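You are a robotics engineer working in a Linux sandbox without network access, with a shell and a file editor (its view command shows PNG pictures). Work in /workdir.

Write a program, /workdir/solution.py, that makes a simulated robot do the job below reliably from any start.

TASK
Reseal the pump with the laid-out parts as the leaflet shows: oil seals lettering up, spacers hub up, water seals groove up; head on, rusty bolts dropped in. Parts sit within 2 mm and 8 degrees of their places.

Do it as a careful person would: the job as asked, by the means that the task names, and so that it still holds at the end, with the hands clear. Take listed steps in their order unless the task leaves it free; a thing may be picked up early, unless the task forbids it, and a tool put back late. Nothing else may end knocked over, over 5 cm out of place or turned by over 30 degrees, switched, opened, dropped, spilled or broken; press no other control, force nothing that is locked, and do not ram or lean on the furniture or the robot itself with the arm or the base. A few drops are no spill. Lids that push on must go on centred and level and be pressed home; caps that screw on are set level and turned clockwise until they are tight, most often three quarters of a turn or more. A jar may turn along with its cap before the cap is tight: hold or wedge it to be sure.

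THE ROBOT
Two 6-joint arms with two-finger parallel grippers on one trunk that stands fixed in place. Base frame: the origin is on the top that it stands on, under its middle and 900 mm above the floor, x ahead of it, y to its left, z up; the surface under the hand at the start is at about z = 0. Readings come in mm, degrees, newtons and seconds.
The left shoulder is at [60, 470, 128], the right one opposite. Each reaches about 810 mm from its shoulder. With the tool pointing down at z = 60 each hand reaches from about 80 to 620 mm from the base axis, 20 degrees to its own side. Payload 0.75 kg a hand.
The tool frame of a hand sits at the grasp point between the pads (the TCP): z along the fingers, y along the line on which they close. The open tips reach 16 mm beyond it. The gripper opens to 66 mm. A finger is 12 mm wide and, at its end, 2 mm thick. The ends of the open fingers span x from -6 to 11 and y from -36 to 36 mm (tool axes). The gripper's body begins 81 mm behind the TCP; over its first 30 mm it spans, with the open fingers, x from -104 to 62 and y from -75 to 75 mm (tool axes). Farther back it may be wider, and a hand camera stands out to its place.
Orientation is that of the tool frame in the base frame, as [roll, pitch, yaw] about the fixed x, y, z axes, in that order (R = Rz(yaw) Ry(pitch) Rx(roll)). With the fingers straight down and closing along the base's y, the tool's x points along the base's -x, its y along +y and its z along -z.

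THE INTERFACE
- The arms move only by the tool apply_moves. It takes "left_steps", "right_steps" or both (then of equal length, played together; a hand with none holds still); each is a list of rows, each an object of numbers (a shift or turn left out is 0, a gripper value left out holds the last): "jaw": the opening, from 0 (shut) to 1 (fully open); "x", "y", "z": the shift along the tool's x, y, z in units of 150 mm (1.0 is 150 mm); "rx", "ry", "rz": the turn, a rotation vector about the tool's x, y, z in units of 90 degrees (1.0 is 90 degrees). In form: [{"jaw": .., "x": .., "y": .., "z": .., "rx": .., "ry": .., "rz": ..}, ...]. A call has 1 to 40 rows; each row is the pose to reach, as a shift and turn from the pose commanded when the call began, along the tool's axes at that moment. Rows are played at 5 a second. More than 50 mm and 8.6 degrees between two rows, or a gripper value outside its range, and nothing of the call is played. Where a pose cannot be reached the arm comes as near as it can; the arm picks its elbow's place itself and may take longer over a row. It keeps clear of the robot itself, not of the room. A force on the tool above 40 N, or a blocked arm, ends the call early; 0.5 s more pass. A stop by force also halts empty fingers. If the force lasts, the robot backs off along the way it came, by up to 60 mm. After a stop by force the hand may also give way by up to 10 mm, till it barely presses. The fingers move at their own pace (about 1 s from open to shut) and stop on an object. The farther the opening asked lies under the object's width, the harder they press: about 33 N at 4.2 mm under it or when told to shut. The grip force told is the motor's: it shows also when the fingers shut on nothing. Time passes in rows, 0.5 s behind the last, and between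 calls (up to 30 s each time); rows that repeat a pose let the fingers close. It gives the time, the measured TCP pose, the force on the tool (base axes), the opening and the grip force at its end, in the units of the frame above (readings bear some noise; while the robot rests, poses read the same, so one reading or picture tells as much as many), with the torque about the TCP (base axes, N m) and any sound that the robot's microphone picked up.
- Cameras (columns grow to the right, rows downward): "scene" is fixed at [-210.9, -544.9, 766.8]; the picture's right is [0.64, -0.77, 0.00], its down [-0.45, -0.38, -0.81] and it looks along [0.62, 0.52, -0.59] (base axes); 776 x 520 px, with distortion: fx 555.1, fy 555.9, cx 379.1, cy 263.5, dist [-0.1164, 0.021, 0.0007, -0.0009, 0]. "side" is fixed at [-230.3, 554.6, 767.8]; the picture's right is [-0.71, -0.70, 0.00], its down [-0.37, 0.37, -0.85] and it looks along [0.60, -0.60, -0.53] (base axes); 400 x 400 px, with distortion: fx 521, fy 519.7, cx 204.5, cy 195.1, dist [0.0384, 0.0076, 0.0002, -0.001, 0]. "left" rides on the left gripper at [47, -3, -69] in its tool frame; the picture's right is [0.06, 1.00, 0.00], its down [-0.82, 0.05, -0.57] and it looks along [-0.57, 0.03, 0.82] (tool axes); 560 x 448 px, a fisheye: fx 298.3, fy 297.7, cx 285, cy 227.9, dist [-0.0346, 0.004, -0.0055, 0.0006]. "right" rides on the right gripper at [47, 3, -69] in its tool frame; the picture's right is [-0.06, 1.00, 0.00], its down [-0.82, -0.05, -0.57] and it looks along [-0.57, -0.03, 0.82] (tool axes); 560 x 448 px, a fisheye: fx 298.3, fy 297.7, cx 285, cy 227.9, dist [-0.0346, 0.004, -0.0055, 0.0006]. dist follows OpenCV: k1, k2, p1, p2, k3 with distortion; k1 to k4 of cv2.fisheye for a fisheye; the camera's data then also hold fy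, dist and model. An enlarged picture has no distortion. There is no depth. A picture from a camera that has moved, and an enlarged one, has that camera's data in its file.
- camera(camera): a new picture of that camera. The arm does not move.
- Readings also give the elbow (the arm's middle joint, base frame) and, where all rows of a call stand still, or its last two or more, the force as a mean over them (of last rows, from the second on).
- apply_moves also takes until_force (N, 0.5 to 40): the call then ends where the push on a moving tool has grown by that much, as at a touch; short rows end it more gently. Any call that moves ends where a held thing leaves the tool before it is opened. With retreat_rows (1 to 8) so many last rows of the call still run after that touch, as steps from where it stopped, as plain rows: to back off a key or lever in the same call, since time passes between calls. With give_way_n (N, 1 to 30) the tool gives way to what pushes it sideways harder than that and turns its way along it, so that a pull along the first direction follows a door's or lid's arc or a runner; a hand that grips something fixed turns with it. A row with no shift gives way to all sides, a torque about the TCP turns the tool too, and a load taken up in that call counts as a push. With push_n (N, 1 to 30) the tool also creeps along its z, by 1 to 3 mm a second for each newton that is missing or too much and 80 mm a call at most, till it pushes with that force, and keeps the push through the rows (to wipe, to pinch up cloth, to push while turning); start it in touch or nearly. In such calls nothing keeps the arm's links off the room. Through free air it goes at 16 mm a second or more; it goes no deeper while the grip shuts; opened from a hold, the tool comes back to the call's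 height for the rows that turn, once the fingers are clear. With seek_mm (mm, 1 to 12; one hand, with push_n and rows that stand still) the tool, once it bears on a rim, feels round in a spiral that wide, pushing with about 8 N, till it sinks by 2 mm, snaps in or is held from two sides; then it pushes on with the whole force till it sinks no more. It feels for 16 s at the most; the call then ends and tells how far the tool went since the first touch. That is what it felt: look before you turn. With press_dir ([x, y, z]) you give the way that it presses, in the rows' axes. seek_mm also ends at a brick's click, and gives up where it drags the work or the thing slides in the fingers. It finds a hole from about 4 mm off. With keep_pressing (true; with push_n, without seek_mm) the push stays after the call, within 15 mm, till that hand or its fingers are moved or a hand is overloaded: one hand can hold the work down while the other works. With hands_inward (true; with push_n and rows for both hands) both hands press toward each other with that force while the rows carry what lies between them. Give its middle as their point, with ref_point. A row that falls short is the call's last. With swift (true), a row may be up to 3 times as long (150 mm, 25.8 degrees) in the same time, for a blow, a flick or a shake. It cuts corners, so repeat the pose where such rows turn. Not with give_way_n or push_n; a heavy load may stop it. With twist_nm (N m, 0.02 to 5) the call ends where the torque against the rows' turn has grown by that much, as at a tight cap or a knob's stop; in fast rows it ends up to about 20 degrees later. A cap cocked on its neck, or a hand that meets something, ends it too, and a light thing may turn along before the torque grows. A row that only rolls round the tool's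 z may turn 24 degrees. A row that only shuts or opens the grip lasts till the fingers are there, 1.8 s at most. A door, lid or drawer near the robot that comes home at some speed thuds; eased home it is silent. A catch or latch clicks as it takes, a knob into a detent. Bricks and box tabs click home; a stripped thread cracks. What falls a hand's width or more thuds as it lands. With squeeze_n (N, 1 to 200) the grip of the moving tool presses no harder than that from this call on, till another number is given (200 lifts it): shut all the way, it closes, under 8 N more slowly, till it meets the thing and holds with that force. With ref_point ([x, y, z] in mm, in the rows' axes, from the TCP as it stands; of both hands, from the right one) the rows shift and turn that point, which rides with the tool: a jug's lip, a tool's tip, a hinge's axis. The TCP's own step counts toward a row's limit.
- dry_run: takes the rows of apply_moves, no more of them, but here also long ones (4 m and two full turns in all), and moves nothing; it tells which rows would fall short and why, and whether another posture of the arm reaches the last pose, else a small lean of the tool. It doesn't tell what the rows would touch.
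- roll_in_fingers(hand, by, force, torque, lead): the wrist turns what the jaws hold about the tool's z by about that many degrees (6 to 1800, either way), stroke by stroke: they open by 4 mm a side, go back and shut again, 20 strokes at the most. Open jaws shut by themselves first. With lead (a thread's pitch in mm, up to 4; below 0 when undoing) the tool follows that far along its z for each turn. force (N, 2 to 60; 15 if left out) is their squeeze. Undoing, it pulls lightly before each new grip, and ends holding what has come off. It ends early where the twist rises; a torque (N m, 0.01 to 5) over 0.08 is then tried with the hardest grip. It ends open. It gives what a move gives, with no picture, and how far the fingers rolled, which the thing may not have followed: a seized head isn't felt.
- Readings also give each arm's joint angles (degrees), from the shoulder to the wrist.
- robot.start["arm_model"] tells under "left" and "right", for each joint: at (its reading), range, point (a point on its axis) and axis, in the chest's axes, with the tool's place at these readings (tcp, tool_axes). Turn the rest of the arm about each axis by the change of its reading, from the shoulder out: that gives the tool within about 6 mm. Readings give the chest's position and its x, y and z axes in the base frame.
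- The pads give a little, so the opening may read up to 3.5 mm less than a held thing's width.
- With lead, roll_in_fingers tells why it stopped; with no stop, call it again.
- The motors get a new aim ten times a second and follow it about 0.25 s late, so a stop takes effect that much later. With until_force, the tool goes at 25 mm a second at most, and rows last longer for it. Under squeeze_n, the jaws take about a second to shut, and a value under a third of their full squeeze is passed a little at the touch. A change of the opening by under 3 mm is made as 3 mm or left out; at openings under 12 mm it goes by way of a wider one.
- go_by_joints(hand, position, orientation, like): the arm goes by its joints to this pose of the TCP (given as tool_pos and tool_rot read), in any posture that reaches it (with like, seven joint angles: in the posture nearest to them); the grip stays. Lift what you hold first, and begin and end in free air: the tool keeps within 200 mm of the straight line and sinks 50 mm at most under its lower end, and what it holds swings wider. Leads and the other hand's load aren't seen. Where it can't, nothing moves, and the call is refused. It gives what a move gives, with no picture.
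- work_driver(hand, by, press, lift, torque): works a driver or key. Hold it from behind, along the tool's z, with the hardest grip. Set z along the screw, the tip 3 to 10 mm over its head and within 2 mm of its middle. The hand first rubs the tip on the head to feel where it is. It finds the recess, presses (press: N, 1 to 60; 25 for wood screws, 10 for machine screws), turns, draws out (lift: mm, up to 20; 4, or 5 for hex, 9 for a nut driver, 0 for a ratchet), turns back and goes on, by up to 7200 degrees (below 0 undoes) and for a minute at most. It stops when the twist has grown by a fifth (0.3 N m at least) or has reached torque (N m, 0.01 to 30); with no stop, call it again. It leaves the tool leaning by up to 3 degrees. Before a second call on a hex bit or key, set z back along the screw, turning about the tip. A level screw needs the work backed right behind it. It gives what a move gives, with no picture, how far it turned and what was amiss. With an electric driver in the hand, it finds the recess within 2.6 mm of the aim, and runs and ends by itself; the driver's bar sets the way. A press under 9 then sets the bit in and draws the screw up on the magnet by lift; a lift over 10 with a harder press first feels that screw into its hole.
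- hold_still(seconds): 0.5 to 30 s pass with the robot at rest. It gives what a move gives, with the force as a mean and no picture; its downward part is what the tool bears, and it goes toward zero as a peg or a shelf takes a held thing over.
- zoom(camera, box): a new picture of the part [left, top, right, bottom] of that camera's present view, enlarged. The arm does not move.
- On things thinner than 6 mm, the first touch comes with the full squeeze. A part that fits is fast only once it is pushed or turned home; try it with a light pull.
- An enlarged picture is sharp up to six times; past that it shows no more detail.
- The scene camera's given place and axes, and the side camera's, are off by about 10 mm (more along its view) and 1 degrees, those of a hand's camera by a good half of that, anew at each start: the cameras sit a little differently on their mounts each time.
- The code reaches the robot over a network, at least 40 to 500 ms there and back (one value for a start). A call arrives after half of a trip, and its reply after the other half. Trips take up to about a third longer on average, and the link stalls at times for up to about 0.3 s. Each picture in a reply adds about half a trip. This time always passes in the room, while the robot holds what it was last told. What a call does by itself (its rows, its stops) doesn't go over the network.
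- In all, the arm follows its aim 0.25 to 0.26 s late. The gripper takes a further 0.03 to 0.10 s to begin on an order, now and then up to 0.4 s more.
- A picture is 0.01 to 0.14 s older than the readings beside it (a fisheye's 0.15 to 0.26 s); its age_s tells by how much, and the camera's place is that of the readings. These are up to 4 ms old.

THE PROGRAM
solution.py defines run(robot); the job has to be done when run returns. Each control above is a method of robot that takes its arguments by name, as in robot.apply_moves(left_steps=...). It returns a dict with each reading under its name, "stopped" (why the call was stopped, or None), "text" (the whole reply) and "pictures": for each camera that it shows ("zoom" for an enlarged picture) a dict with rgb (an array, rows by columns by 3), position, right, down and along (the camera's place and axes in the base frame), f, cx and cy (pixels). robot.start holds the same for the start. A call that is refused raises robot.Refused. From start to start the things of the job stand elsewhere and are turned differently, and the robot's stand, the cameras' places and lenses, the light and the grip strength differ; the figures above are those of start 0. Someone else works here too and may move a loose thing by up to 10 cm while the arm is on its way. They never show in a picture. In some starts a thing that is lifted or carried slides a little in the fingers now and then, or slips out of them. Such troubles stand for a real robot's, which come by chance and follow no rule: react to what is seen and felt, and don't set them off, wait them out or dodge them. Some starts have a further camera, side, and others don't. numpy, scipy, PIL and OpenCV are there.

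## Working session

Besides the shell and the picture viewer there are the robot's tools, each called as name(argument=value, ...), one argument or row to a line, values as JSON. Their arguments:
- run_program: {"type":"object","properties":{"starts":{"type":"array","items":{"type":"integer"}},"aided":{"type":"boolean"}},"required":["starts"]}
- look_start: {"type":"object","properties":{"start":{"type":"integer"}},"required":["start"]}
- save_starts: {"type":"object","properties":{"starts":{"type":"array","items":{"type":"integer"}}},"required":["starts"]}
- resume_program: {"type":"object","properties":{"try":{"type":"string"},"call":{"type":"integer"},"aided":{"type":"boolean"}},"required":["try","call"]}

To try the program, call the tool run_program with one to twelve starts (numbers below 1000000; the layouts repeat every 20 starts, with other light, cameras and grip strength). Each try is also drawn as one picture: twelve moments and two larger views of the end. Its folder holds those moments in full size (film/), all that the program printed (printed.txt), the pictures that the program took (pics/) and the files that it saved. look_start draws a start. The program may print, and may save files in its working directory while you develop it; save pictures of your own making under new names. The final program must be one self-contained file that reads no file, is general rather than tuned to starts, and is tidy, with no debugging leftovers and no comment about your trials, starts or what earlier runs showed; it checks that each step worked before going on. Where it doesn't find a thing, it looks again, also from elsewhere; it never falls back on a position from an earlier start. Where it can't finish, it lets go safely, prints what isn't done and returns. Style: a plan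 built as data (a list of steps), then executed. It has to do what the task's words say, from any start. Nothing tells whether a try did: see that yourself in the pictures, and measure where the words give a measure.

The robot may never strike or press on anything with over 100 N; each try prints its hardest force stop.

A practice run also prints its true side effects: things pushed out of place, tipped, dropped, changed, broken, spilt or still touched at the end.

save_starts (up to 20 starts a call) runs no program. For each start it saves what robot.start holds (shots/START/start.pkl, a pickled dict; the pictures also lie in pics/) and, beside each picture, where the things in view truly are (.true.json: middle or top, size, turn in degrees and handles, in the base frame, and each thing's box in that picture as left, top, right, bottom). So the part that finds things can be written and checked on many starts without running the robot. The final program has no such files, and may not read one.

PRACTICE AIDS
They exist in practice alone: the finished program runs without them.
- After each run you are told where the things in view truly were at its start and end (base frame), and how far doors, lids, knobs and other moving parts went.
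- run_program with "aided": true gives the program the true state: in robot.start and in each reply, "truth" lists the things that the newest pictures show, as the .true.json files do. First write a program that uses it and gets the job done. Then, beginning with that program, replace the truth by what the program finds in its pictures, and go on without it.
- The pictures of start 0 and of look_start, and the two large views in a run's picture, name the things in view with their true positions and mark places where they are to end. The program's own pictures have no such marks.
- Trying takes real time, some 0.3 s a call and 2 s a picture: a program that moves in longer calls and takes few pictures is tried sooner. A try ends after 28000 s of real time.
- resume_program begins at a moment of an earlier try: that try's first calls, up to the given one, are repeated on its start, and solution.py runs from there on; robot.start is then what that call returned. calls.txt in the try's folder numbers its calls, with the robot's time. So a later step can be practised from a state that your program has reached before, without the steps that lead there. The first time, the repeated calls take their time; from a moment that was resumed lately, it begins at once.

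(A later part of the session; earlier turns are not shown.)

```bash
cd /workdir; cat dev/src/f_bench.py dev/src/g_stock.py
```

```text
# ---------------------------------------------------------------- what stands on the bench

TRUNK_ROOM = 50.0  # round the robot's own trunk
PUMP_HEIGHT = 81.0
PUMP_BOXES = [(-66, 66, -97, 97, 14), (-45, 45, -68, 68, 82), (-8, 8, -38, 38, 103), (-50, 50, 68, 135, 100)]
HEAD_BOXES = [(-30, 30, -67, 67, 25), (-10, 10, -67, 67, 48), (-11, 11, -42, 42, 58)]


class Part:
    """A loose part: where it lies, or how a hand holds it."""

    def __init__(self, kind, pose, upturned=False):
        self.kind, self.pose, self.upturned = kind, pose, upturned
        self.fitted = False
        self.hold = self.first_hold = None

    @property
    def shape(self):
        shape = "spacer" if self.kind.endswith("spacer") else self.kind
        return "upturned " + shape if self.upturned else shape

    @property
    def middle(self):
        return middle_of(self.kind, self.pose)


def disc(radius):
    return cv2.getStructuringElement(cv2.MORPH_ELLIPSE, (2 * radius + 1, 2 * radius + 1))


def finger_points(jaw):
    """Points on the fingers, in the tool's frame."""
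    return np.array([TIP + (x * (6 + 0.15 * back), side * (jaw / 2 + out * min(2 + 0.5 * back, 38)), -back)
                     for back in (0, 4, 9, 16, 25, 36, 50, 65, 80) for x in (-1, -0.5, 0, 0.5, 1)
                     for side in (-1, 1) for out in (0, 1)])


BODY = np.array([(x, y, z) for x in np.linspace(-62, 62, 7) for y in np.linspace(-75, 75, 8) for z in (-81, -125)]
                + [(x, y, z) for x in (-104, -83) for y in (-30, -10, 10, 30) for z in (-81, -125)]
                + [(x, y, z) for x in (30, 50, 70) for y in (-22, 0, 22) for z in (-64, -90)]
                + [(45 * x, 45 * y, z) for x, y, _ in spokes(8) for z in (-160, -200)], float)


class Bench:
    """A map of heights: the pump, the parts and all else that the survey showed."""

    def __init__(self, chart, pump, parts):
        self.low, self.pump, self.parts = chart.low, pump, parts
        self.clutter = np.zeros(chart.dark.shape, np.float32)
        known = cv2.dilate(np.uint8(self.heights() > 0), disc(3))
        brass = cv2.dilate(known, disc(25)) & cv2.dilate(np.uint8(chart.yellow > 0.08), disc(3))
        taken = cv2.morphologyEx(np.uint8(chart.taken()) & ~(known | brass), cv2.MORPH_OPEN, disc(1))
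        broad = taken & cv2.dilate(cv2.morphologyEx(taken, cv2.MORPH_OPEN, disc(16)), disc(8))
        rim = np.ones_like(taken)
        rim[1:-35, 1:-1] = chart.views[1:-35, 1:-1] == 0
        self.clutter += np.maximum(7 * taken, 19 * broad)
        self.clutter[(rim & taken) > 0] = 100

    def draw_boxes(self, heights, pose, boxes, foot):
        for x0, x1, y0, y1, top in sorted(boxes, key=lambda box: box[4]):
            corners = pose([(x0, y0, 0), (x1, y0, 0), (x1, y1, 0), (x0, y1, 0)])[:, :2] - self.low
            cv2.fillConvexPoly(heights, np.int32(np.round(corners[:, ::-1])), float(foot + top))

    def heights(self, but=None):
        heights = self.clutter.copy()
        self.draw_boxes(heights, self.pump, PUMP_BOXES, 0)
        for part in self.parts:
            if part is but or part.hold is not None:
                continue
            if part.kind == "head":
                self.draw_boxes(heights, part.pose, HEAD_BOXES, part.pose.p[2])
                continue
            ends = part.pose(np.outer((0, -34) if part.kind == "bolt" else (0, 0), UP))
            width, top = {"bolt": (9, 5), "spacer": (26, 8)}.get(part.kind.split()[-1], (21, 5))
            layer = np.zeros_like(heights)
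            cv2.line(layer, *np.int32(np.round(ends[:, 1::-1] - self.low[::-1])).tolist(), float(ends[0, 2] + top), width)
            heights = np.maximum(heights, layer)
        return heights

    def under(self, image, points):
        """A map's values under these points."""
        index = np.clip(np.round(points[..., :2] - self.low).astype(int), 0, np.array(image.shape) - 1)
        return image[index[..., 0], index[..., 1]]

    def room(self, but=None):
        """How far each spot lies from the nearest thing and from the map's edge."""
        return ndimage.distance_transform_edt(np.pad(self.heights(but)[1:-1, 1:-1] == 0, 1))


class Clearance:
    """Judges poses of a hand against the heights on the bench."""

    def __init__(self, bench, jaw, but=None):
        self.under, self.heights = bench.under, bench.heights(but)
        self.near = cv2.dilate(self.heights, disc(3))
        self.wide = cv2.dilate(self.heights, disc(10))
        self.fingers = finger_points(jaw)

    def clear(self, points, gap):
        return bool((points[:, 2] > self.under(self.wide, points) + gap).all() and radial(points).min() > TRUNK_ROOM)

    def cost(self, pose):
        """Grows as the fingers come near small things; infinite if the hand would strike something."""
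        fingers, body = pose(self.fingers), pose(BODY)
        near = self.under(self.near, fingers)
        if not self.clear(body, 5) or ((near > 12) & (near > fingers[:, 2])).any():
            return math.inf
        height = np.maximum(fingers[:, 2], 0.1)
        return 3.0 * (self.under(self.heights, fingers) > height).sum() + 0.7 * (near > height).sum()

    def passes(self, poses, load):
        """Whether the hand, and these points of its load, can swing through these poses."""
        return self.clear(np.concatenate([pose(np.r_[self.fingers, BODY, load]) for pose in poses]), 12)

    def shows(self, camera, point):
        """Whether nothing stands between a camera and the neighbourhood of a point."""
        sight = point + np.linspace(0.1, 0.9, 25)[:, None] * (camera - point)
        return bool((self.under(self.wide, sight) < np.maximum(sight[:, 2], 15)).all())
# ---------------------------------------------------------------- taking stock

NO_LOAD = np.zeros((0, 3))
SPACERS = ("scuffed spacer", "clean spacer", "clean spacer")


def cheapest(options, surcharge=lambda option: 0.0):
    """Of tuples that begin with a cost, the cheapest with its surcharge added; None if all are infinite."""
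    best = (math.inf,)
    for option in sorted(options, key=lambda option: option[0]):
        if option[0] >= best[0]:
            break
        cost = option[0] + surcharge(option)
        if cost < best[0]:
            best = (cost,) + option[1:]
    return best if best[0] < math.inf else None


class Workcell:
    """The two arms and what they know of the bench."""

    def __init__(self, robot):
        self.left, self.right = self.arms = [Arm(robot, hand) for hand in HANDS]
        self.left.other, self.right.other = self.right, self.left
        self.parts, self.bench, self.pump, self.active = [], None, None, None
        self.level, self.surveys = 0.0, 0
        self.spacer_tops, self.bosses, self.bolt_views = {}, {}, {}

    # -- moving about

    def use(self, arm):
        """Get the other arm out of the way."""
        if self.active not in (None, arm):
            park(self.active)
        self.active = arm

    def go(self, arm, goal, jaw=None, load=NO_LOAD, pace=35.0):
        """Travel to a true pose, as low as the things on the way allow."""
        if arm.joints(goal) is None:
            raise Failed("%s is out of the %s arm's reach" % (np.round(goal.p), arm.hand))
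        self.use(arm)
        clearance = Clearance(self.bench, max(arm.jaw, jaw or 0))
        for _ in range(3):
            for height in range(30, 270, 20):
                ends = arm.climb(arm.true_pose(), height, arm.q)[-1], arm.climb(goal, height)[-1]
                if clearance.passes([arm.true_pose(q) for q in arm.steps(*ends, 12, False)], load):
                    break
            if height >= 250: note("NO CLEAR WAY", arm.hand, arm.true_pose()(TIP), goal(TIP))
            stopped = arm.follow(arm.route(goal, height, pace), jaw)
            if not stopped or (stopped == OUT_OF_REACH and norm(arm.true_pose().p - goal.p) < 12):
                return
        raise Failed("the %s arm was stopped on its way" % arm.hand)

    def view(self, point, distance, arms=None, yaws=range(-180, 180, 15), slant=18.0):
        """Bring a hand camera to look at a point from about this slant; gives the arm."""
        def blocked(option):
            _, arm, pose = option
            return 0.0 if clearance.passes([pose], NO_LOAD) and clearance.shows(pose(arm.mount.p), point) else math.inf

        clearance, options = Clearance(self.bench, OPEN), []
        for arm, yaw, lean, aim in product(arms or self.arms, yaws, range(-40, 21, 10), (TIP, TIP + 22 * EX)):
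            sight = unit(aim - arm.mount.p)
            pose = pose_at(point, arm.mount.p + distance * sight, attitude(yaw, lean))
            q = arm.joints(pose)
            if q is not None:
                cost = arm.strain(q) + 0.6 * abs(angle_between(pose.rot @ sight, -UP) - slant)
                options.append((cost + 0.03 * np.abs(q - arm.q).max() + 8 * (arm is not self.active), arm, pose))
        best = cheapest(options, blocked)
        if best is None:
            if distance > 260:
                raise Failed("no hand can get a view of %s" % np.round(point))
            return self.view(point, distance + 30, arms, yaws, slant)
        self.go(best[1], best[2], OPEN)
        return best[1]

    # -- the survey

    def survey(self):
        """Pictures of the whole bench; the first ones calibrate the arms, later ones come from elsewhere."""
        pictures = []
        if self.bench is None:
            for arm in self.arms:
                arm.take_command()
            self.active = self.left
        for arm in reversed(self.arms):
            self.use(arm)
            for pose in survey_poses(arm, self.surveys):
                if self.bench is None:
                    arm.travel(pose, 150)
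                else:
                    while not Clearance(self.bench, OPEN).passes([pose], NO_LOAD):
                        pose = pose.shifted(20 * UP)
                    if arm.margin(arm.joints(pose)) < 3:
                        continue
                    self.go(arm, pose, OPEN)
                pictures.append(arm.look())
        self.surveys += 1
        if self.bench is None:
            calibrate(self.arms, pictures)
        return pictures

    def take_stock(self):
        """Survey the bench and make out the parts that are new or have moved."""
        pictures = self.survey()
        chart = Map(pictures, self.level + 3)
        measured = self.pump is not None
        if not measured:
            middle, yaw, score = chart.pump()
            if score < 0.4:
                raise Lost("the pump was not found")
        pump = self.pump if measured else Pose(middle + PUMP_HEIGHT * UP, rot_z(yaw))
        before = [part for part in self.parts if not part.fitted]
        self.parts = [part for part in self.parts if part.fitted]
        for seen in self.candidates(chart, pump):
            same = [part for part in before if part.kind.endswith(seen.kind) and radial(part.middle - seen.middle) < 7]
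            self.parts.append(same[0] if same else seen)
        self.name_spacers(pictures)
        earlier, self.bench = self.bench, Bench(chart, pump, self.parts)
        if not measured:
            self.measure_pump()
        self.name_seals(earlier)
        self.level_bench()
        self.bench = Bench(chart, self.pump, self.parts)
        note("stock", [(p.kind, p.middle) for p in self.parts])

    def candidates(self, chart, pump):
        """What the map shows of loose parts, clear of the pump and the head."""
        def loose(spot):
            x, y, _ = pump.inv()(spot)
            return (abs(x) > 66 or not -97 < y < 140) and not any((np.abs(head.pose.inv()(spot))[:2] < (32, 68)).all()
                                                                  for head in heads)

        heads, table = [], self.level * UP
        middle, yaw, score = chart.head()
        if score > 0.45 and not self.count("head", fitted=True):
            heads.append(Part("head", Pose(middle + table, rot_z(yaw))))
        parts = list(heads)
        for kind, found, count in (("seal", chart.seals(), 9), ("spacer", chart.spacers(), 3), ("bolt", chart.bolts(), 5)):
            found = [spot for spot in found if loose(spot[0])]
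            for spot in [spot for spot in found if spot[1] > 0.45 * found[0][1]][:count - self.count(kind, fitted=True)]:
                parts.append(Part(kind, resting(kind, spot[0] + table, spot[2] if kind == "bolt" else 0)))
        return parts

    def count(self, kind, fitted=None):
        return sum(part.kind.endswith(kind) and fitted in (None, part.fitted) for part in self.parts)

    def name_spacers(self, pictures):
        """Of the spacers without a name, the dullest is the scuffed one if that is missing."""
        names = list(SPACERS)
        for part in self.parts:
            if part.kind in names:
                names.remove(part.kind)
        nameless = [(brassiness(pictures, part.pose.p), part) for part in self.parts if part.kind == "spacer"]
        note("spacers", [(b, p.pose.p) for b, p in nameless])
        if len(set(names)) == 1 or (len(nameless) == len(names) and not any(math.isnan(b) for b, _ in nameless)):
            for name, (_, part) in zip(names, sorted(nameless, key=lambda pair: pair[0])):
                part.kind = name

    def name_seals(self, earlier):
        """Look at the dark rings from close by, the likeliest first, till six seals are known.

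        A ring that was not on the earlier map and shows the wrong face is a missing seal, fallen upside down.
        """
        fallen = []
        while self.count(" seal") < min(6, self.count("seal")):
            nameless = [part for part in self.parts if part.kind == "seal"]
            part = max(nameless[:6 - self.count(" seal")], key=lambda part: part.pose.p[1])
            fit, kind = see_seal(self.view(part.middle, 125).zoom(part.middle, 22), part.pose, 6)
            note("inspect", kind, part.pose.p, fit.pose.p, angle_between(fit.pose.rot[:, 2], UP), fit.share)
            if kind and self.count(kind) < 3:
                part.kind, part.pose = kind, fit.pose
                continue
            self.parts.remove(part)
            if earlier and fit.share > 0.5 and not earlier.under(earlier.clutter, part.pose(5 * spokes(8))).any():
                fallen.append(part.pose)
        self.parts[:] = [part for part in self.parts if part.kind != "seal"]
        missing = [kind for kind in ("oil seal", "water seal") if self.count(kind) < 3]
        self.parts += [Part(kind, pose, upturned=True) for kind, pose in zip(missing, fallen)]

    def level_bench(self):
        """The seals, which were seen from close by, tell the level of the bench top."""
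        levels = [part.pose.p[2] for part in self.parts if part.kind.endswith("seal") and not part.fitted]
        if len(levels) > 3:
            change = float(np.median(levels)) - self.level
            self.level += change
            for part in self.parts:
                if not part.fitted and not part.kind.endswith("seal"):
                    part.pose = part.pose.shifted(change * UP)

    def measure_pump(self):
        pictures, pump = [], self.bench.pump
        for yaw, slant, reach in ((-90, 17, 24), (-45, 27, 5)):
            self.view(pump.p, 175, [self.left], [heading(pump.rot[:, 0]) + yaw], slant)
            pictures.append(self.left.zoom(pump(np.r_[HOLES, PLUNGERS]), reach + 5))
            fit = see_pump(pictures, pump, reach)
            pump = fit.pose
            note("pump", pump.p, heading(pump.rot[:, 0]), fit.share, [fit.share_of(k) for k in range(6)])
        if fit.share < 0.45:
            raise Lost("the pump's holes and plungers were not made out")
        self.pump = self.bench.pump = pump
        self.plungers = pump(PLUNGERS)
```

```bash
cd /workdir; cat dev/src/h_handle.py dev/src/i_rings.py
```

```text
# ---------------------------------------------------------------- picking up and putting down

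# A spacer is taken by its hub, the fingertips resting on its flange. A water seal is too soft for a
# squeeze: the fingers are set a little under its width.
Grip = namedtuple("Grip", "width opening level top squeeze")
GRIPS = {"oil seal": Grip(20.0, 29, 0.2, 1.0, 12), "water seal": Grip(21.0, 30, 0.2, 1.0, None),
         "spacer": Grip(18.5, 23, 2.9, 4.5, 15), "upturned spacer": Grip(25.9, 35, 0.2, 5.0, 12),
         "bolt": Grip(10.0, 19, 0.0, 0.0, FULL_SQUEEZE)}
FITTING_LEANS = {"ring": range(-10, 6, 5), "bolt": [-35]}
CARRYING_LEANS = range(-45, 11, 5)
TURNING_LEANS = (-45, 37)  # a ring that is taken at the one stands on its edge at the other
ROLL_WAY, ROLL_DROP, ROLL_SQUEEZE = 22.0, 11.0, 4.5
HELD, WELL_SEEN = 0.3, 0.5  # shares of a held part's outline


def grip_of(part):
    return GRIPS.get(part.shape) or GRIPS[part.kind]


def grasp_pose(part, yaw, lean, roll=0.0):
    """The tool's pose for taking a part, with the lower corner of the fingertips at their level."""
    rot, sine = turn(roll * rot_z(yaw)[:, 0]) @ attitude(yaw, lean), math.sin(math.radians(lean))
    if part.kind == "bolt":
        return pose_at(part.pose.p + 0.1 * abs(roll) * UP, TIP + (-3 * sine, 0, -5.4 + 3.3 * abs(sine)), rot)
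    shift = 4.8 * np.clip(-sine / 0.57, -1, 1)
    level = grip_of(part).level + (6 - abs(shift)) * abs(sine)
    axis = part.pose.rot[:, 2] if angle_between(part.pose.rot[:, 2], UP) > 7 else UP
    return pose_at(part.pose.p + level * axis, TIP + shift * EX, swing(UP, axis) @ rot)


def load_points(part):
    """The lowest points of a held part, in the tool's frame."""
    return part.hold(np.outer((0, -BOLT_LENGTH), UP) if part.kind == "bolt" else 13 * spokes(4))


def suits_fitting(part):
    """Whether a part points the right way in the fingers."""
    x, y, z = -part.hold.rot[:, 2]
    if part.kind == "bolt":
        return x < 0 and 0.4 < z < 0.85 and abs(y) < 0.25
    return abs(x) < 0.3 and abs(y) < 0.1 and not part.upturned


class Handler(Workcell):
    """Takes rings and bolts from the bench and moves them on it."""

    def best_grasp(self, part, arms, leans):
        """Cost, arm, yaw, lean and roll of the best way to take a part; None if there is none."""
        clearance = Clearance(self.bench, grip_of(part).width + 9, part)
        yaws, rolls = range(-180, 180, 10), [0]
        if part.kind == "bolt":
            yaws = [heading(-part.pose.rot[:, 2])]
            if leans is CARRYING_LEANS:
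                yaws, rolls, leans = yaws + [yaws[0] + 180], range(-18, 19, 6), range(-45, 31, 5)
        options = []
        for arm, yaw, lean, roll in product(arms, yaws, leans, rolls):
            pose = grasp_pose(part, yaw, lean, roll)
            cost = arm.strain(arm.joints(pose)) + 0.12 * abs(lean) + 0.7 * abs(roll)
            options.append((cost, pose, arm, yaw, lean, roll))
        best = cheapest(options, lambda option: clearance.cost(option[1]))
        return best and (best[0],) + best[2:]

    def relocate(self, part, picture, reach=7):
        """Find a part on the bench anew in a close picture; a spacer's outline tells which way up it is."""
        if part.kind.endswith("spacer"):
            fit, other = (see_ring(picture, shape, part.pose, reach) for shape in ("spacer", "upturned spacer"))
            part.upturned = other.share > max(fit.share + 0.15, 0.55)
            fit = other if part.upturned else fit
        elif part.kind == "bolt":
            fit = see_bolt(picture, part.pose, reach)
        else:
            fit = see_ring(picture, part.shape, part.pose, reach)
        note("relocate", part.kind, fit.pose.p, fit.pose.p - part.pose.p, angle_between(fit.pose.rot[:, 2], UP), fit.share, part.upturned)
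        if fit.share < 0.45:
            raise Lost("the %s is not where it lay" % part.kind)
        part.pose = fit.pose

    def hover(self, part, arm, *angles):
        """Look at a part from just behind the pose in which it is taken."""
        goal = grasp_pose(part, *angles)
        back = goal.rot @ unit(arm.mount.p - TIP)
        self.go(arm, goal.shifted(min(22 / back[2], 36) * back), grip_of(part).width + 16)
        self.relocate(part, arm.zoom(part.middle, 30 if part.kind == "bolt" else 22))

    def straddle(self, part, arm, goal):
        """Lower the open fingers round a part. They come down on an arc, so they aim at the part's top."""
        opening, top = grip_of(part).opening, grip_of(part).top
        aim, level = goal.shifted(top * UP), goal(TIP)[2]
        arm.follow([(arm.above(aim, 11 - top / 2), 12, True)], opening)
        arm.align(TIP, aim(TIP), 0.8)
        arm.lower(TIP, level - 0.8 * (part.kind == "bolt"), urges=1)
        if part.shape == "spacer" and arm.true_pose()(TIP)[2] > level + 3.2:
            note("on the hub", arm.true_pose()(TIP) - goal(TIP))
            arm.lower(TIP, level + 9)  # a finger stands on the hub: open wider and push the hub to the middle
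            arm.grip(opening + 7)
            arm.lower(TIP, level + 2.6)
            arm.grip(opening - 1.5)
            arm.lower(TIP, level, urges=1)

    def pick(self, part, arm, yaw, lean, roll):
        """Take a part from the bench; gives how well it is seen in the fingers."""
        if part.kind == "bolt":
            yaw += wrap(2 * (heading(part.pose.rot[:, 2]) - yaw)) / 2
        goal = grasp_pose(part, yaw, lean, roll)
        self.straddle(part, arm, goal)
        note("down", arm.true_pose()(TIP) - goal(TIP), arm.hand, yaw, lean, roll)
        if part.kind == "bolt":  # the fingertips on the bench tell its depth in the picture
            sight, higher = arm.true_pose()(arm.mount.p) - part.pose.p, arm.true_pose()(TIP)[2] - goal(TIP)[2]
            part.pose = part.pose.shifted(sight / sight[2] * np.clip(0.8 * higher - 0.2, -1, 2.5))
        elif self.bench.under(self.bench.room(part), part.pose.p) < 24:
            note("relaxed")
            arm.relax()  # a finger that pressed on a small thing would flick it away as it closes
        return self.take(part, arm)

    def close_on(self, part, arm):
        width, opening, _, _, squeeze = grip_of(part)
        if squeeze:
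            return arm.grip(0, squeeze)
        for under in (1.3, 1.8, 2.4):
            arm.grip(width - under)
            if arm.jaw < width - 0.5:
                return
            arm.grip(opening)

    def take(self, part, arm):
        """Close the fingers on a part that is between them and lift it; gives how surely it is held.

        The opening tells that a bolt is held by its head; a ring is looked at.
        """
        self.close_on(part, arm)
        taken_at = arm.true_pose()
        part.hold = taken_at.inv() @ part.pose
        part.hold.p[1] = TIP[1]
        part.first_hold = part.hold
        arm.move(taken_at.shifted(5 * UP), taken_at.shifted(20 * UP), pace=5)
        share = float(self.is_gripped(part, arm))
        if share and part.kind != "bolt":
            share = self.measure_hold(part, arm, arm.zoom(arm.true_pose()(load_points(part)), 9))
        if share < HELD:
            note("not held", part.kind, arm.jaw)
            if arm.jaw > 0.5:
                arm.move(taken_at.shifted(4 * UP), pace=5)
            self.release(part, arm)
        return share

    def is_gripped(self, part, arm):
        return arm.jaw > 0.72 * grip_of(part).width

    def check_held(self, part, arm):
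        if not self.is_gripped(part, arm):
            part.hold = None
            raise Lost("the %s has slipped out of the fingers" % part.kind)

    def measure_hold(self, part, arm, picture, plunger=None):
        """Measure how a part sits in the fingers; gives how well it is seen."""
        if part.kind == "bolt":
            fit = see_held_bolt(picture, part.hold)
        else:
            fit = see_held_ring(picture, part.shape, part.hold, plunger)
        hold, share = picture.tool.inv() @ fit.pose, fit.share * self.is_gripped(part, arm)
        note("hold", part.kind, hold.p, hold.p - part.hold.p, angle_between(hold.rot[:, 2], part.hold.rot[:, 2]), fit.share, "jaw", arm.jaw)
        if share >= HELD:
            part.hold = hold
        return share

    def release(self, part, arm, rise=20.0):
        width, opening, _, _, _ = grip_of(part)
        arm.grip(max(arm.jaw, width) + min(7, opening - width))
        part.hold = None
        arm.rise(rise, 6)

    def free_spot(self, part, arm):
        """The pose on the bench to which an arm can bring the part it holds and where the left hand takes it well."""
        room, clearance = self.bench.room(), Clearance(self.bench, grip_of(part).width + 9)
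        bolt, here, unhold = part.kind == "bolt", arm.true_pose().p, part.hold.inv()

        def ease(option):
            laid = option[1]
            way = heading(-laid.pose.rot[:, 2]) if bolt else heading(laid.pose.p - self.left.kin.shoulder)
            pose, again = laid.pose @ unhold, grasp_pose(laid, way, -35 * bolt)
            cost = 0.5 * (arm.strain(arm.joints(pose)) + self.left.strain(self.left.joints(again)))
            return cost if cost == math.inf else cost + clearance.cost(pose) + clearance.cost(again)

        options = []
        for x, y in product(range(130, 500, 12), range(-60, 440, 12)):
            spot = vec(x, y, self.level)
            for way in range(0, 360, 30) if self.bench.under(room, spot) > 20 else ():
                laid = Part(part.kind, resting(part.kind, spot, way))
                gap = self.bench.under(room, laid.pose(np.outer((0, -17, -34) if bolt else (0,), UP))).min()
                if gap > 20:
                    options.append((max(0, 38 - gap) + 0.03 * radial(spot - here), laid))
        best = cheapest(options, ease)
        return (best[1] if best else part).pose

    def put_down(self, part, arm):
        if part.kind == "bolt":  # if it has swivelled, the bench turns it back
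            part.hold = part.first_hold
        laid = self.free_spot(part, arm)
        goal = laid @ part.hold.inv()
        self.go(arm, goal.shifted(12 * UP), load=load_points(part))
        arm.lower(TIP, goal(TIP)[2] - 1.5)
        part.pose = Pose(np.r_[arm.true_pose()(part.hold.p)[:2], laid.p[2]], laid.rot)
        note("put down", part.pose.p, (goal(TIP) - arm.true_pose()(TIP)))
        self.release(part, arm)

    def turn_over(self, part, arm):
        """Run a held ring edge first down onto the bench in a light grip: it swivels and tips over."""
        radius, z = TUBES[part.shape][0, 0].mean(0)
        middle = part.hold(z * UP)
        part.hold = pose_at(radius * UP, middle, attitude(0, TURNING_LEANS[1])).inv()
        laid = self.free_spot(part, arm)
        standing, way = laid @ part.hold.inv(), ROLL_WAY * laid.rot[:, 0]
        self.go(arm, standing.shifted(12 * UP - way), load=load_points(part))
        self.check_held(part, arm)
        note("on edge", laid.p, heading(way), heading(laid.p - arm.kin.shoulder), arm.true_pose()(middle) - standing(middle) + way, arm.jaw, arm.q)
        arm.move(standing.shifted(3 * UP - way), standing.shifted(way - ROLL_DROP * UP), pace=2, rest=2,
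                 squeeze_n=ROLL_SQUEEZE)
        note("rolled", (arm.true_pose()(middle) - standing(middle)) @ laid.rot, arm.jaw, arm.reading[arm.hand + "_ft_force"])
        part.pose = Pose(np.r_[arm.true_pose()(middle)[:2], laid.p[2]], LEVEL)
        arm.relax()
        self.release(part, arm)
        picture = self.view(part.middle, 125).zoom(part.middle, 30)
        self.relocate(part, picture, 14)
        if part.kind.endswith("seal"):
            part.upturned = see_seal(picture, part.pose, 3)[1] != part.kind
        note("TURNED", part.kind, part.upturned)

    def choose_grasp(self, part, moves):
        """The arm and its angles for fitting a part or turning it over, or else for moving it to a better spot."""
        if part.upturned:
            direct = self.best_grasp(part, self.arms, TURNING_LEANS[:1])
        else:
            direct = self.best_grasp(part, [self.left], FITTING_LEANS["bolt" if part.kind == "bolt" else "ring"])
        if direct and direct[0] < 15 + 4 * (part.kind == "bolt") + 10 * moves:
            return direct[1:]
        carry = self.best_grasp(part, self.arms, CARRYING_LEANS)
        if carry is None:
            raise Blocked("no hand can take the %s" % part.kind)
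        return (direct if direct and direct[0] < carry[0] + 15 else carry)[1:]

    def fetch(self, part):
        """Get a part into the left hand, held as it has to be for fitting."""
        for moves in range(8):
            grasp, axis, upturned = self.choose_grasp(part, moves), part.pose.rot[:, 2], part.upturned
            self.hover(part, *grasp)
            if axis @ part.pose.rot[:, 2] < 0 or part.upturned != upturned:  # it lies the other way round
                grasp = self.choose_grasp(part, moves)
                self.hover(part, *grasp)
            arm, lean, share = grasp[0], grasp[2], self.pick(part, *grasp)
            if share > WELL_SEEN and arm is self.left and suits_fitting(part):
                return
            if share >= HELD and part.upturned and lean == TURNING_LEANS[0]:
                self.turn_over(part, arm)
            elif share >= HELD:
                self.put_down(part, arm)
        raise Lost("the %s could not be gripped well" % part.kind)
# ---------------------------------------------------------------- fitting the rings

SEATS = {"oil seal": 0.0, "spacer": 4.6}  # above the pump's top
SPACER_HEIGHT = 8.1
# The way of a ring onto a plunger's top: mm toward its low side, mm up, degrees of tilt.
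HOOK = [(2.2, 3.5, 30), (2.2, -1.2, 30), (-1.8, -1.2, 30), (-1.8, -2, 15), (-1.3, -2.8, 0)]


class RingFitter(Handler):
    """Puts rings on the plungers."""

    def seat(self, part, index):
        z = self.spacer_tops[index] if part.kind == "water seal" else self.pump.p[2] + SEATS[part.shape]
        return np.r_[self.plungers[index, :2], z]

    def along_pump(self, lean=0.0):
        """The attitude in which the fingers close across the row of plungers."""
        return attitude(heading(-self.pump.rot[:, 1]), lean)

    def ring_over(self, part, index, beyond, up, tilt):
        """The tool's pose that holds a ring beyond and above a plunger's top, its far side tilted down."""
        ahead = -self.pump.rot[:, 1]
        rot = self.along_pump(math.degrees(math.asin(part.hold.rot[0, 2])))
        rot = turn(np.cross(UP, ahead) * tilt) @ swing(rot @ part.hold.rot[:, 2], UP) @ rot
        return pose_at(self.plungers[index] + beyond * ahead + up * UP, part.hold.p, rot)

    def take_aim(self, part, index, tilt, heights):
        """Measure the held ring and its plunger, whose top is at one of these heights, in one picture."""
        arm = self.left
        for _ in range(3):
            if part.hold is None:
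                self.fetch(part)
            self.go(arm, self.ring_over(part, index, 16, 16, tilt), load=load_points(part))
            self.check_held(part, arm)
            picture = arm.zoom([self.plungers[index], arm.true_pose()(part.hold.p)], 15)
            share = self.measure_hold(part, arm, picture)
            if share > WELL_SEEN and suits_fitting(part):
                top = np.r_[self.plungers[index, :2], self.pump.p[2]]
                fit = see_plunger(picture, top, self.seat(part, index)[2], heights)
                note("plunger", index, self.pump.inv()(fit.pose.p), fit.share)
                if fit.share > 0.3:
                    self.plungers[index] = fit.pose.p
                return
            self.put_down(part, arm)
        raise Lost("the %s does not stay in the fingers" % part.kind)

    def hook_on(self, part, index):
        """Hook the bore of a tilted ring over its plunger and level it; gives whether it then slides down."""
        arm, top, at = self.left, self.plungers[index], partial(self.ring_over, part, index)
        beyond, _, tilt = HOOK[0]
        arm.move(at(beyond, 13, tilt), at(beyond, 9, tilt), pace=6)
        arm.align(part.hold.p, at(*HOOK[1])(part.hold.p), 0.8, 4)
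        stop = self.pump.p[2] + PLUNGER_STOP - top[2]
        arm.move(*[at(*step) for step in HOOK], at(0, stop - 8, 0), pace=1.5, rest=2)
        felt = arm.true_pose()(part.hold.p) - top
        share = self.measure_hold(part, arm, arm.zoom(top, 19), top)
        ring = arm.true_pose() @ part.hold
        note("hooked", felt, ring.p - top, angle_between(ring.rot[:, 2], UP), arm.reading["left_ft_force"])
        return (share >= HELD and max(felt[2], ring.p[2] - top[2]) < stop - 4.2 and radial(ring.p - top) < 3
                and angle_between(ring.rot[:, 2], UP) < 15)

    def look_at_seat(self, part, index):
        """Find a ring on its plunger; gives its offset from its seat and its tilt."""
        arm, top, seat = self.left, self.plungers[index], self.seat(part, index)
        middle = (seat + top) / 2
        for yaw in (0, 40, -30):
            arm.move(pose_at(middle, TIP + 38 * unit(TIP - arm.mount.p), rot_z(yaw) @ self.along_pump(-5)), jaw=40, pace=12)
            fit = see_threaded_ring(arm.zoom(middle, 22), part.shape, top, seat[2])
            offset, tilt = fit.pose.p - seat, angle_between(fit.pose.rot[:, 2], UP)
            note("RESULT", part.kind, index, offset, "tilt", tilt, int(heading(fit.pose.rot[:, 2])), fit.share)
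            if fit.share > 0.45:
                part.pose = fit.pose
                return offset, tilt
        raise Lost("the %s is not on its plunger" % part.kind)

    def take_off(self, part):
        """Take a ring that sits askew, the fingers closing along the line about which it is tilted."""
        arm, axis, yaw = self.left, part.pose.rot[:, 2], heading(-self.pump.rot[:, 1])
        width, opening, level, _, _ = grip_of(part)
        if angle_between(axis, UP) > 8:
            yaw = min(heading(axis), heading(-axis), key=lambda way: abs(wrap(way - yaw - 40)))
        rot = swing(UP, unit(axis + UP) if angle_between(axis, UP) > 15 else axis) @ attitude(yaw)
        goal = pose_at(part.pose.p + level * axis, TIP, rot)
        arm.move(goal.shifted(28 * UP), goal.shifted(10 * UP), jaw=min(opening, width + 7), pace=10)
        arm.align(TIP, goal(TIP), 0.6)
        arm.lower(TIP, goal(TIP)[2], urges=1)
        return self.take(part, arm) >= HELD

    def thread_ring(self, part, index):
        """Bring an oil seal or a spacer down its plunger; the fingers open only at the seat."""
        arm, on_plunger = self.left, False
        if part.kind == "oil seal":
            self.push_in_plunger(index, self.pump.p[2] + PLUNGER_STOP)
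        for attempt in range(8):
            if not on_plunger:
                self.take_aim(part, index, 11, np.arange(13.5, 22.6 if attempt else 15.1, 0.75))
                if self.hook_on(part, index):
                    arm.rise(self.seat(part, index)[2] - 2 - arm.true_pose()(part.hold.p)[2], 3, rest=2)
                    note("seat", arm.true_pose()(part.hold.p) - self.seat(part, index), arm.reading["left_ft_force"])
                elif self.is_gripped(part, arm):
                    arm.rise(22)
                    if self.is_gripped(part, arm):
                        continue
                self.release(part, arm, max(self.plungers[index, 2] + 6 - arm.true_pose()(TIP)[2], 5))
            offset, tilt = self.look_at_seat(part, index)
            if offset[2] < 3 and radial(offset) < 2 and tilt < 8:
                self.spacer_tops[index] = part.pose.p[2] + SPACER_HEIGHT
                return
            on_plunger = not self.take_off(part)
        raise Failed("the %s does not go onto its plunger" % part.kind)

    def push_in_plunger(self, index, stop):
        """A plunger that stands far out gives way under a hard ring and wedges a soft one."""
        arm, top = self.left, self.plungers[index]
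        self.go(arm, pose_at(np.r_[top[:2], self.pump.p[2] + 28], TIP, self.along_pump()), 0)
        for push in (7, 10, 14):
            arm.lower(TIP, stop - push, 2, rest=3)
            note("pushed in", index, arm.true_pose()(TIP) - np.r_[top[:2], stop], arm.reading["left_ft_force"])
            if arm.true_pose()(TIP)[2] < stop + 1.2:
                break
        top[2] = stop
        arm.rise(14)

    def lay_on(self, part, index):
        """Set a level ring down on its seat; the hand gives way outward as it bears down."""
        arm, seat = self.left, self.seat(part, index)
        goal = self.ring_over(part, index, 0, seat[2] - self.plungers[index, 2], 0)
        arm.follow([(arm.above(goal, 16), 6, True), (arm.above(goal, 7), 3, False)])
        drift = 0.5 * unit((seat - arm.kin.shoulder) * [1, 1, 0])
        for landing in range(4):
            if landing:
                arm.lower(part.hold.p, seat[2] + 6)
            arm.align(part.hold.p, seat - drift, 0.45, 8)
            arm.lower(part.hold.p, seat[2] - 1.2, 1.5, rest=2)
            miss = (arm.true_pose()(part.hold.p) - seat) * [1, 1, 0]
            note("laid", arm.true_pose()(part.hold.p) - seat, arm.jaw)
            if norm(miss) < 0.85:
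                break
            drift += 0.4 * miss
        self.release(part, arm, 12)

    def rub_in(self, part, index):
        """Press lightly on a ring that rests on its plunger's edge, and draw it about till it sinks."""
        arm, seat = self.left, self.seat(part, index)
        offset = (part.pose.p - seat) * [1, 1, 0]

        def tips_at(shift, z):
            return pose_at(seat + shift + z * UP, TIP, self.along_pump())

        arm.move(tips_at(offset, 20), tips_at(offset, 12), jaw=15, pace=8)
        arm.align(TIP, seat + offset + 6 * UP, 0.6, 4)
        arm.lower(TIP, seat[2] + 3.2, 1.5)
        note("rub", arm.true_pose()(TIP) - seat, arm.jaw)
        ways = np.r_[[-unit(offset)], spokes(8) @ rot_z(heading(-offset)).T, [0 * UP]]
        arm.move(*[tips_at(2.3 * way, 3.2) for way in ways], pace=1.2)
        note("rubbed", arm.true_pose()(TIP) - seat)
        arm.rise(12)

    def lay_ring(self, part, index):
        """Put a water seal on its spacer, round the end of the plunger."""
        self.push_in_plunger(index, self.spacer_tops[index] + PLUNGER_STOP - SEATS["spacer"] - SPACER_HEIGHT)
        on_plunger = False
        for attempt in range(6):
            if not on_plunger:
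                self.take_aim(part, index, 0, [self.plungers[index, 2] - self.pump.p[2]])
                self.lay_on(part, index)
            for rubs in range(3):
                offset, tilt = self.look_at_seat(part, index)
                slack = 1 + 0.15 * attempt
                if offset[2] < slack and radial(offset) < slack and tilt < 3 * slack:
                    return
                if rubs == 2 or radial(offset) > 1.2:
                    break
                self.rub_in(part, index)
            on_plunger = not self.take_off(part)
        raise Failed("the %s does not go onto its plunger" % part.kind)
```

```bash
cd /workdir; cat dev/src/k_bolts.py dev/src/c_parts.py
```

```text
# ---------------------------------------------------------------- dropping the bolts in

BOLT_TILT = 18.0
# Places of a bolt's tip at a boss: mm toward its low side, mm up, share of the tilt.
SIGHTED, DIPPED, SUNK = (10, 32, 1), (-1.8, -2.5, 1), (0, -12, 0)
# Where the tip is set down, try after try: mm aside, mm short of the hole's middle, mm pressed.
BOLT_TRIES = [(0, 1.8, 4.5), (0, 2.4, 5.5), (1.0, 1.8, 4.5), (-1.0, 1.8, 4.5)]
STANDING_BOLT = BOSS_HEIGHT + 16


class BoltFitter(HeadFitter):
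    """Drops bolts into the head's bosses."""

    @property
    def head(self):
        return next(part for part in self.parts if part.kind == "head")

    def bolt_over(self, part, boss, way, side, beyond, up, share):
        """The tool's pose that holds a bolt's tip over a boss.

        The bolt leans toward one finger, for it would swivel if it leant any other way.
        """
        low, rot = side * rot_z(way)[:, 1], attitude(way + 180)
        rot = turn(np.cross(UP, low) * share * BOLT_TILT) @ swing(rot @ part.hold.rot[:, 2], UP) @ rot
        return pose_at(boss + beyond * low + up * UP, part.hold(-BOLT_LENGTH * UP), rot)

    def approach(self, part, boss):
        """The hand's heading and the side to which the bolt leans; None if this grip allows none."""
        def nearness(option):
            poses = option[1]
            tilted, deep = (self.head.pose.inv() @ pose for pose in poses[1:])
            gaps = [gap_to_head(tilted(finger_points(10)), STANDING_BOLT).min() - 4,
                    gap_to_head(tilted(part.hold(np.outer((3, -3, -9, -15), UP)))).min() - 9,
                    gap_to_head(deep(finger_points(14)), STANDING_BOLT).min() - 1]
            clear = min(gaps) > -3.7 and all(clearance.clear(pose(BODY), 5) for pose in poses)
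            return 4 * sum(max(0, 1.5 - gap) for gap in gaps) if clear else math.inf

        arm, clearance, options = self.left, Clearance(self.bench, 14), []
        for way, side in product(range(-180, 180, 5), (-1, 1)):
            poses = [self.bolt_over(part, boss, way, side, *step) for step in (SIGHTED, DIPPED, SUNK)]
            options.append((0.5 * sum(arm.strain(arm.joints(pose)) for pose in poses), poses, way, side))
        best = cheapest(options, nearness)
        return best and best[2:]

    def sight_bolt(self, part, index):
        """Measure the held bolt and its boss in one picture; gives the approach, or None for a poor grip."""
        arm, boss = self.left, self.bosses[index]
        approach = self.approach(part, boss)
        if approach is None:
            return None
        self.go(arm, self.bolt_over(part, boss, *approach, *SIGHTED), load=load_points(part))
        self.check_held(part, arm)
        picture = arm.zoom(np.r_[[boss], arm.true_pose()(load_points(part))], 10)
        if self.measure_hold(part, arm, picture) < HELD or not suits_fitting(part):
            return None
        fit = see_boss(picture, boss, 4.5)
        note("boss", index, fit.pose.p - boss, fit.share, approach, arm.q)
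        if fit.share > 0.6:
            boss[:] = fit.pose.p
        return approach

    def hook_in(self, part, index, approach, attempt):
        """Dip the low edge of a bolt's tip into a boss, draw it across and stand it up; gives whether it is in."""
        arm, boss, tip = self.left, self.bosses[index], part.hold(-BOLT_LENGTH * UP)
        aside, back, press = BOLT_TRIES[attempt % len(BOLT_TRIES)]
        at = partial(self.bolt_over, part, boss + aside * rot_z(approach[0])[:, 0], *approach)
        outward = unit((boss - arm.kin.shoulder) * [1, 1, 0])

        def beyond_and_up():
            offset = (arm.true_pose()(tip) - boss) @ rot_z(approach[0])
            note("tip", offset * [1, approach[1], 1])
            return approach[1] * offset[1], offset[2]

        note("try", attempt, aside, back, press)
        arm.move(at(3 - back, 12, 1), at(-back, 8, 1), at(-back, 5, 1), pace=5)
        arm.align(tip, at(-back, 0, 1)(tip) - 0.6 * outward, 0.7, 4)
        arm.lower(tip, boss[2] - press, 1.5, rest=2)
        up = beyond_and_up()[1]
        for draw in (1, 2.5, 4.5, 7):
            arm.drag(tip, at(draw, min(up - 2, -press), 1)(tip))
            beyond, up = beyond_and_up()
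            if beyond > -0.2:
                break
        arm.move(at(draw + 1, -5, 0.5), at(draw + 0.5, -7, 0), pace=1.5, rest=2)
        if beyond_and_up()[1] < -1.5:
            arm.move(at(*SUNK), pace=1.5, rest=2)
            if beyond_and_up()[1] < -6.5 and shank_in_boss(arm.zoom(boss, 16), boss):
                return True
        note("missed")
        arm.move(at(0, 8, 0), at(3, 18, 0.5), pace=5)
        return False

    def bolt_state(self, index):
        """Look at the bolt in a boss from where it was let go."""
        arm, boss, view = self.left, self.bosses[index], self.bolt_views[index]
        if norm(arm.true_pose().p - view.p) > 8:
            self.go(arm, view, 30)
        return see_dropped_bolt(arm.zoom(boss + 12 * UP, 24), boss)

    def drop_bolt(self, part, index):
        arm = self.left
        self.bosses.setdefault(index, self.head.pose(HOLES[index] + BOSS_HEIGHT * UP))
        for attempt in range(4 * len(BOLT_TRIES)):
            if part.hold is None:
                self.fetch(part)
            approach = self.sight_bolt(part, index)
            if approach and self.hook_in(part, index, approach, attempt):
                break
            if approach is None or (attempt + 1) % len(BOLT_TRIES) == 0:
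                self.check_held(part, arm)
                self.put_down(part, arm)
        else:
            raise Failed("the bolt does not go into its hole")
        arm.grip(14)
        part.hold, part.pose = None, Pose(self.bosses[index], LEVEL)
        above = arm.true_pose().shifted(14 * UP)
        arm.move(above, above.shifted(-42 * rot_z(approach[0])[:, 0]), pace=8)
        arm.grip(30)
        self.bolt_views[index] = arm.true_pose()
        state = self.bolt_state(index)
        note("RESULT bolt", index, state)
        if state == "empty":
            raise Lost("the bolt is not in its hole")

    def work_head_about(self, end, attempt):
        """Twist the head to and fro by an outer tower, drawing it every way in turn, each time a little harder."""
        arm, phase = self.left, np.linspace(0, 2 * math.pi, 81)[1:]
        self.close_on_tower(self.head, arm, tower_grasp(-90, -5).shifted(30 * end * EY))
        start, way = arm.true_pose(), phase / 2 + attempt
        out = rot_z(heading(start.p - arm.kin.shoulder)) * min(1 + 0.3 * attempt, 2.2)
        petals = np.sin(2.5 * phase)[:, None] * np.c_[4 * np.cos(way), 11 * np.sin(way), 0 * way]
        arm.move(*[pose_at(start(TIP) + out @ petal, TIP, rot_z(twist) @ start.rot)
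                   for petal, twist in zip(petals, 2 * np.sin(10 * phase))], rest=2)
        arm.relax()
        self.head.hold = None
        arm.grip(38)
        arm.rise(30)

    def settle_bolts(self):
        """Bolts stand on the pump's top where the head sits a little off; work it about till all have dropped."""
        standing = sorted(self.bolt_views)
        for attempt in range(16):
            note("settle", attempt, standing)
            while standing and self.bolt_state(standing[-1]) == "down":
                standing.pop()
            if not standing:
                return
            end = np.sign(HOLES[standing[-1], 1])
            self.work_head_about(end if end and attempt % 3 < 2 else (-1) ** attempt, attempt)
        raise Failed("not all bolts drop into the pump")
# ---------------------------------------------------------------- the parts' shapes

PLUNGER_RADIUS = 5.95
PLUNGER_STOP = 14.0  # how far a plunger that is pushed in stands out of the pump
PLUNGERS = vec((0, -30, 14.5), (0, 0, 21.5), (0, 30, 18))
HOLES = vec((22, -54, 0), (22, 54, 0), (-22, -54, 0), (-22, 54, 0), (-22, 0, 0))
HOLE_RADIUS = 3.0
BOSS_HEIGHT, BOSS_RADIUS, BOSS_BORE = 24.0, 6.1, 3.4
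PLATE_HEIGHT = 5.0
HEAD_HEIGHT = 58.0
BOLT_LENGTH = 37.0  # from the middle of its head
STANDING_HEIGHT = 10.0  # of a bolt's head above its boss when its tip is on the pump's top

# Rings as stacked tubes: the outer wall and the bore, each from (radius, z) up to (radius, z).
TUBES = {
    "oil seal": vec([[(10.0, 0.1), (10.0, 4.55)], [(6.0, 0.0), (5.92, 4.35)]]),
    "water seal": vec([[(9.8, 0.0), (10.5, 5.3)], [(6.3, 0.0), (5.96, 4.8)]]),
    "spacer": vec([[(12.9, 0.1), (12.95, 2.9)], [(6.5, 0.0), (6.65, 2.7)]],
                  [[(9.25, 2.95), (9.2, 8.1)], [(7.85, 2.95), (7.92, 8.1)]]),
}
TUBES.update({"upturned " + shape: tubes[:, :, ::-1] * (1, -1) + (0, tubes[..., 1].max())
              for shape, tubes in TUBES.items()})
GROOVE = vec((9.58, 5.3), (7.42, 5.2))


def radial(points):
    return np.hypot(points[..., 0], points[..., 1])


def hidden_by(tubes, points, eye):
    """Which points are hidden from an eye above by upright tubes round the origin."""
    hidden = np.zeros(len(points), bool)
    for foot, top in tubes.transpose(0, 2, 1, 3):
        for (outer, z), (inner, _) in np.linspace(foot, top, 9):
            r = radial(at_level(points, eye, z))
            hidden |= (z > points[:, 2] + 0.6) & (r < outer - 0.05) & (r > inner + 0.05)
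    return hidden


def ring_outline(shape, pose, picture, feet=True, plunger=None, count=48):
    """A ring's rims; group 0 is its contour, 1 its bore's contour, 2 the creases, 3 the groove.

    A dark ring's foot is lost in its own shadow where it lies on something. A plunger, given by its
    top, hides what lies behind it.
    """
    eye, tubes = pose.inv()(picture.camera.p), TUBES[shape]
    dark = int(shape.endswith("seal"))
    facing = spokes(count) @ eye
    parts = []
    for level, tube in enumerate(tubes):
        for hole, wall in enumerate(tube):
            flare = (wall[1, 0] - wall[0, 0]) / (wall[1, 1] - wall[0, 1])
            wall_seen = (facing > wall[0, 0] + flare * eye[2]) != hole
            for top, (radius, z) in enumerate(wall):
                rim = circle(z * UP, radius, count, hole)
                contour = (wall_seen != top) & (level == 0)
                rim.visible = (wall_seen | (top == 1)) & ~hidden_by(tubes, rim.points, eye)
                if dark:
                    rim.visible &= contour & (feet or top == 1)
                rim.contrast, rim.group = contour * dark, np.where(contour, hole, 2)
                parts.append(rim)
    if shape == "water seal":
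        parts += [circle(z * UP, radius, count, hole, contrast=1, group=3) for hole, (radius, z) in enumerate(GROOVE)]
    whole = Outline.join(parts, pose)
    if plunger is not None:
        for z in plunger[2] - np.arange(0, 22, 1.5):
            behind = radial(at_level(whole.points, picture.camera.p, z) - plunger) < PLUNGER_RADIUS + 0.7
            whole.visible = whole.visible & ~(behind & (z > whole.points[:, 2] - 1.5))
    return whole


def tube_flanks(radius, foot, top, eye, count, **options):
    """The two straight sides of an upright cylinder round the origin."""
    toward = unit(eye * [1, 1, 0])
    near = min(radius / max(radial(eye), 1e-6), 1.0)
    sides = [near * toward + k * math.sqrt(1 - near ** 2) * np.cross(UP, toward) for k in (1, -1)]
    return [segment(radius * s + foot * UP, radius * s + top * UP, s, count, visible=near < 0.8, **options)
            for s in sides]


def tube_end(radius, z, way, eye, count, **options):
    """The part of a cylinder's end, facing up (way 1) or down, that lies on its contour."""
    rim = circle(z * UP, radius, count, **options)
    rim.visible = (spokes(count) @ eye > radius) != (way * (eye[2] - z) > 0)
    return rim


def bolt_outline(pose, picture):
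    """A bolt's contour; group 0 is its shank, 1 its head, 2 its tip, 3 the last of its shank."""
    eye = pose.inv()(picture.camera.p)
    shank = (tube_flanks(3.0, -14, -4, eye, 6, contrast=1) + tube_flanks(2.8, -25, -14, eye, 7, contrast=1)
             + tube_flanks(2.8, 1 - BOLT_LENGTH, -25, eye, 8, contrast=1, group=3)
             + [tube_end(2.55, 0.2 - BOLT_LENGTH, -1, eye, 36, contrast=1, group=2)])
    head = tube_flanks(5.0, -2.8, 2.5, eye, 6, contrast=1, group=1)
    ends = [tube_end(4.7, 2.95, 1, eye, 32, contrast=1, group=1), tube_end(4.95, -3, -1, eye, 32, contrast=1, group=1)]
    for part in shank:
        part.visible = part.visible & (radial(at_level(part.points, eye, -3)) > (5.5 if eye[2] > -3 else 0))
    ends[1].visible &= np.abs(ends[1].points @ np.cross(UP, unit(eye * [1, 1, 0]))) > 3.4
    return Outline.join(shank + head + ends, pose)


def boss_outline(pose, picture):
    return Outline.join([circle(0 * UP, BOSS_BORE, 36, contrast=1), circle(0 * UP, BOSS_RADIUS, 36, group=1)], pose)


def filled_boss_outline(height, pose, picture):
    """The near side of a boss, and a bolt in it whose head is at this height above it."""
    eye = pose.inv()(picture.camera.p)
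    rim, neck = circle(0 * UP, BOSS_RADIUS, 48), tube_end(4.95, height, -1, eye, 32, contrast=1)
    rim.visible = spokes(48) @ eye > 0.2 * radial(eye)
    parts = ([rim, neck, tube_end(4.7, height + 5.95, 1, eye, 32, contrast=1)] + tube_flanks(6.5, -9, -1, eye, 6)
             + tube_flanks(5.0, height + 0.2, height + 5.5, eye, 6, contrast=1))
    if height:
        neck.visible &= np.abs(neck.points @ np.cross(UP, unit(eye * [1, 1, 0]))) > 3.4
        parts += tube_flanks(3.0, 1, height - 5, eye, 6, contrast=1) + [tube_end(BOSS_BORE, 0, -1, eye, 24, contrast=1)]
    return Outline.join(parts, pose)


def plunger_outline(pose, picture, length=10.0):
    """The face, the chamfer's foot and the flanks of a plunger."""
    eye = pose.inv()(picture.camera.p)
    parts = [circle(0 * UP, 5.16, 36), circle(-0.8 * UP, PLUNGER_RADIUS, 36, group=1)]
    if length > 2:
        parts += tube_flanks(PLUNGER_RADIUS, -length, -1, eye, 10, group=2)
    return Outline.join(parts, pose)


def pump_outline(pose, picture, plungers=PLUNGERS):
    """The pump's bolt holes (groups 0 to 4) and the faces of its plungers."""
    return Outline.join([circle(hole, HOLE_RADIUS, 24, contrast=1, group=k) for k, hole in enumerate(HOLES)]
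                        + [circle(top, 5.16, 24, group=5) for top in plungers], pose)


def gap_to_head(points, boss_height=BOSS_HEIGHT):
    """How far points in the head's frame lie outside its towers, its pipe and its bosses."""
    x, y, z = np.moveaxis(points, -1, 0)
    tower = np.hypot(x, np.minimum(np.abs(y), np.abs(np.abs(y) - 30)))
    boss = np.min([radial(points - hole) for hole in HOLES], 0)
    gaps = [np.maximum(tower - radius, z - top) for radius, top in ((16, 19), (13, 46), (11, HEAD_HEIGHT))]
    gaps += [np.maximum(np.hypot(x, z - 38) - 11, np.abs(y) - 67), np.maximum(boss - 6.5, z - boss_height - 0.5)]
    return np.min(gaps, 0)


def behind_head(points, eye):
    """Which points of the head its upper parts hide from an eye above."""
    return np.any([(gap_to_head(at_level(points, eye, z)) < 0) & (z > points[:, 2] + 0.5) for z in range(6, 60, 3)], 0)


def head_outline(pose, picture):
    """The holes of the head's bosses (groups 0 to 4), the bosses' rims (5) and its plate's contour (6)."""
    eye = pose.inv()(picture.camera.p)
    parts = [circle(hole + BOSS_HEIGHT * UP, BOSS_BORE, 24, contrast=1, group=k) for k, hole in enumerate(HOLES)]
    parts += [circle(hole + BOSS_HEIGHT * UP, BOSS_RADIUS, 24, group=5) for hole in HOLES]
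    for out, reach, half in ((EX, 29, 60), (-EX, 29, 60), (EY, 66, 23), (-EY, 66, 23)):
        middle = reach * out + (0 if eye @ out > reach else PLATE_HEIGHT) * UP
        along = half * np.cross(UP, out)
        parts.append(segment(middle - along, middle + along, out, int(half / 1.5), group=6))
    whole = Outline.join(parts)
    whole.visible = ~behind_head(whole.points, eye)
    return Outline.join([whole], pose)
```

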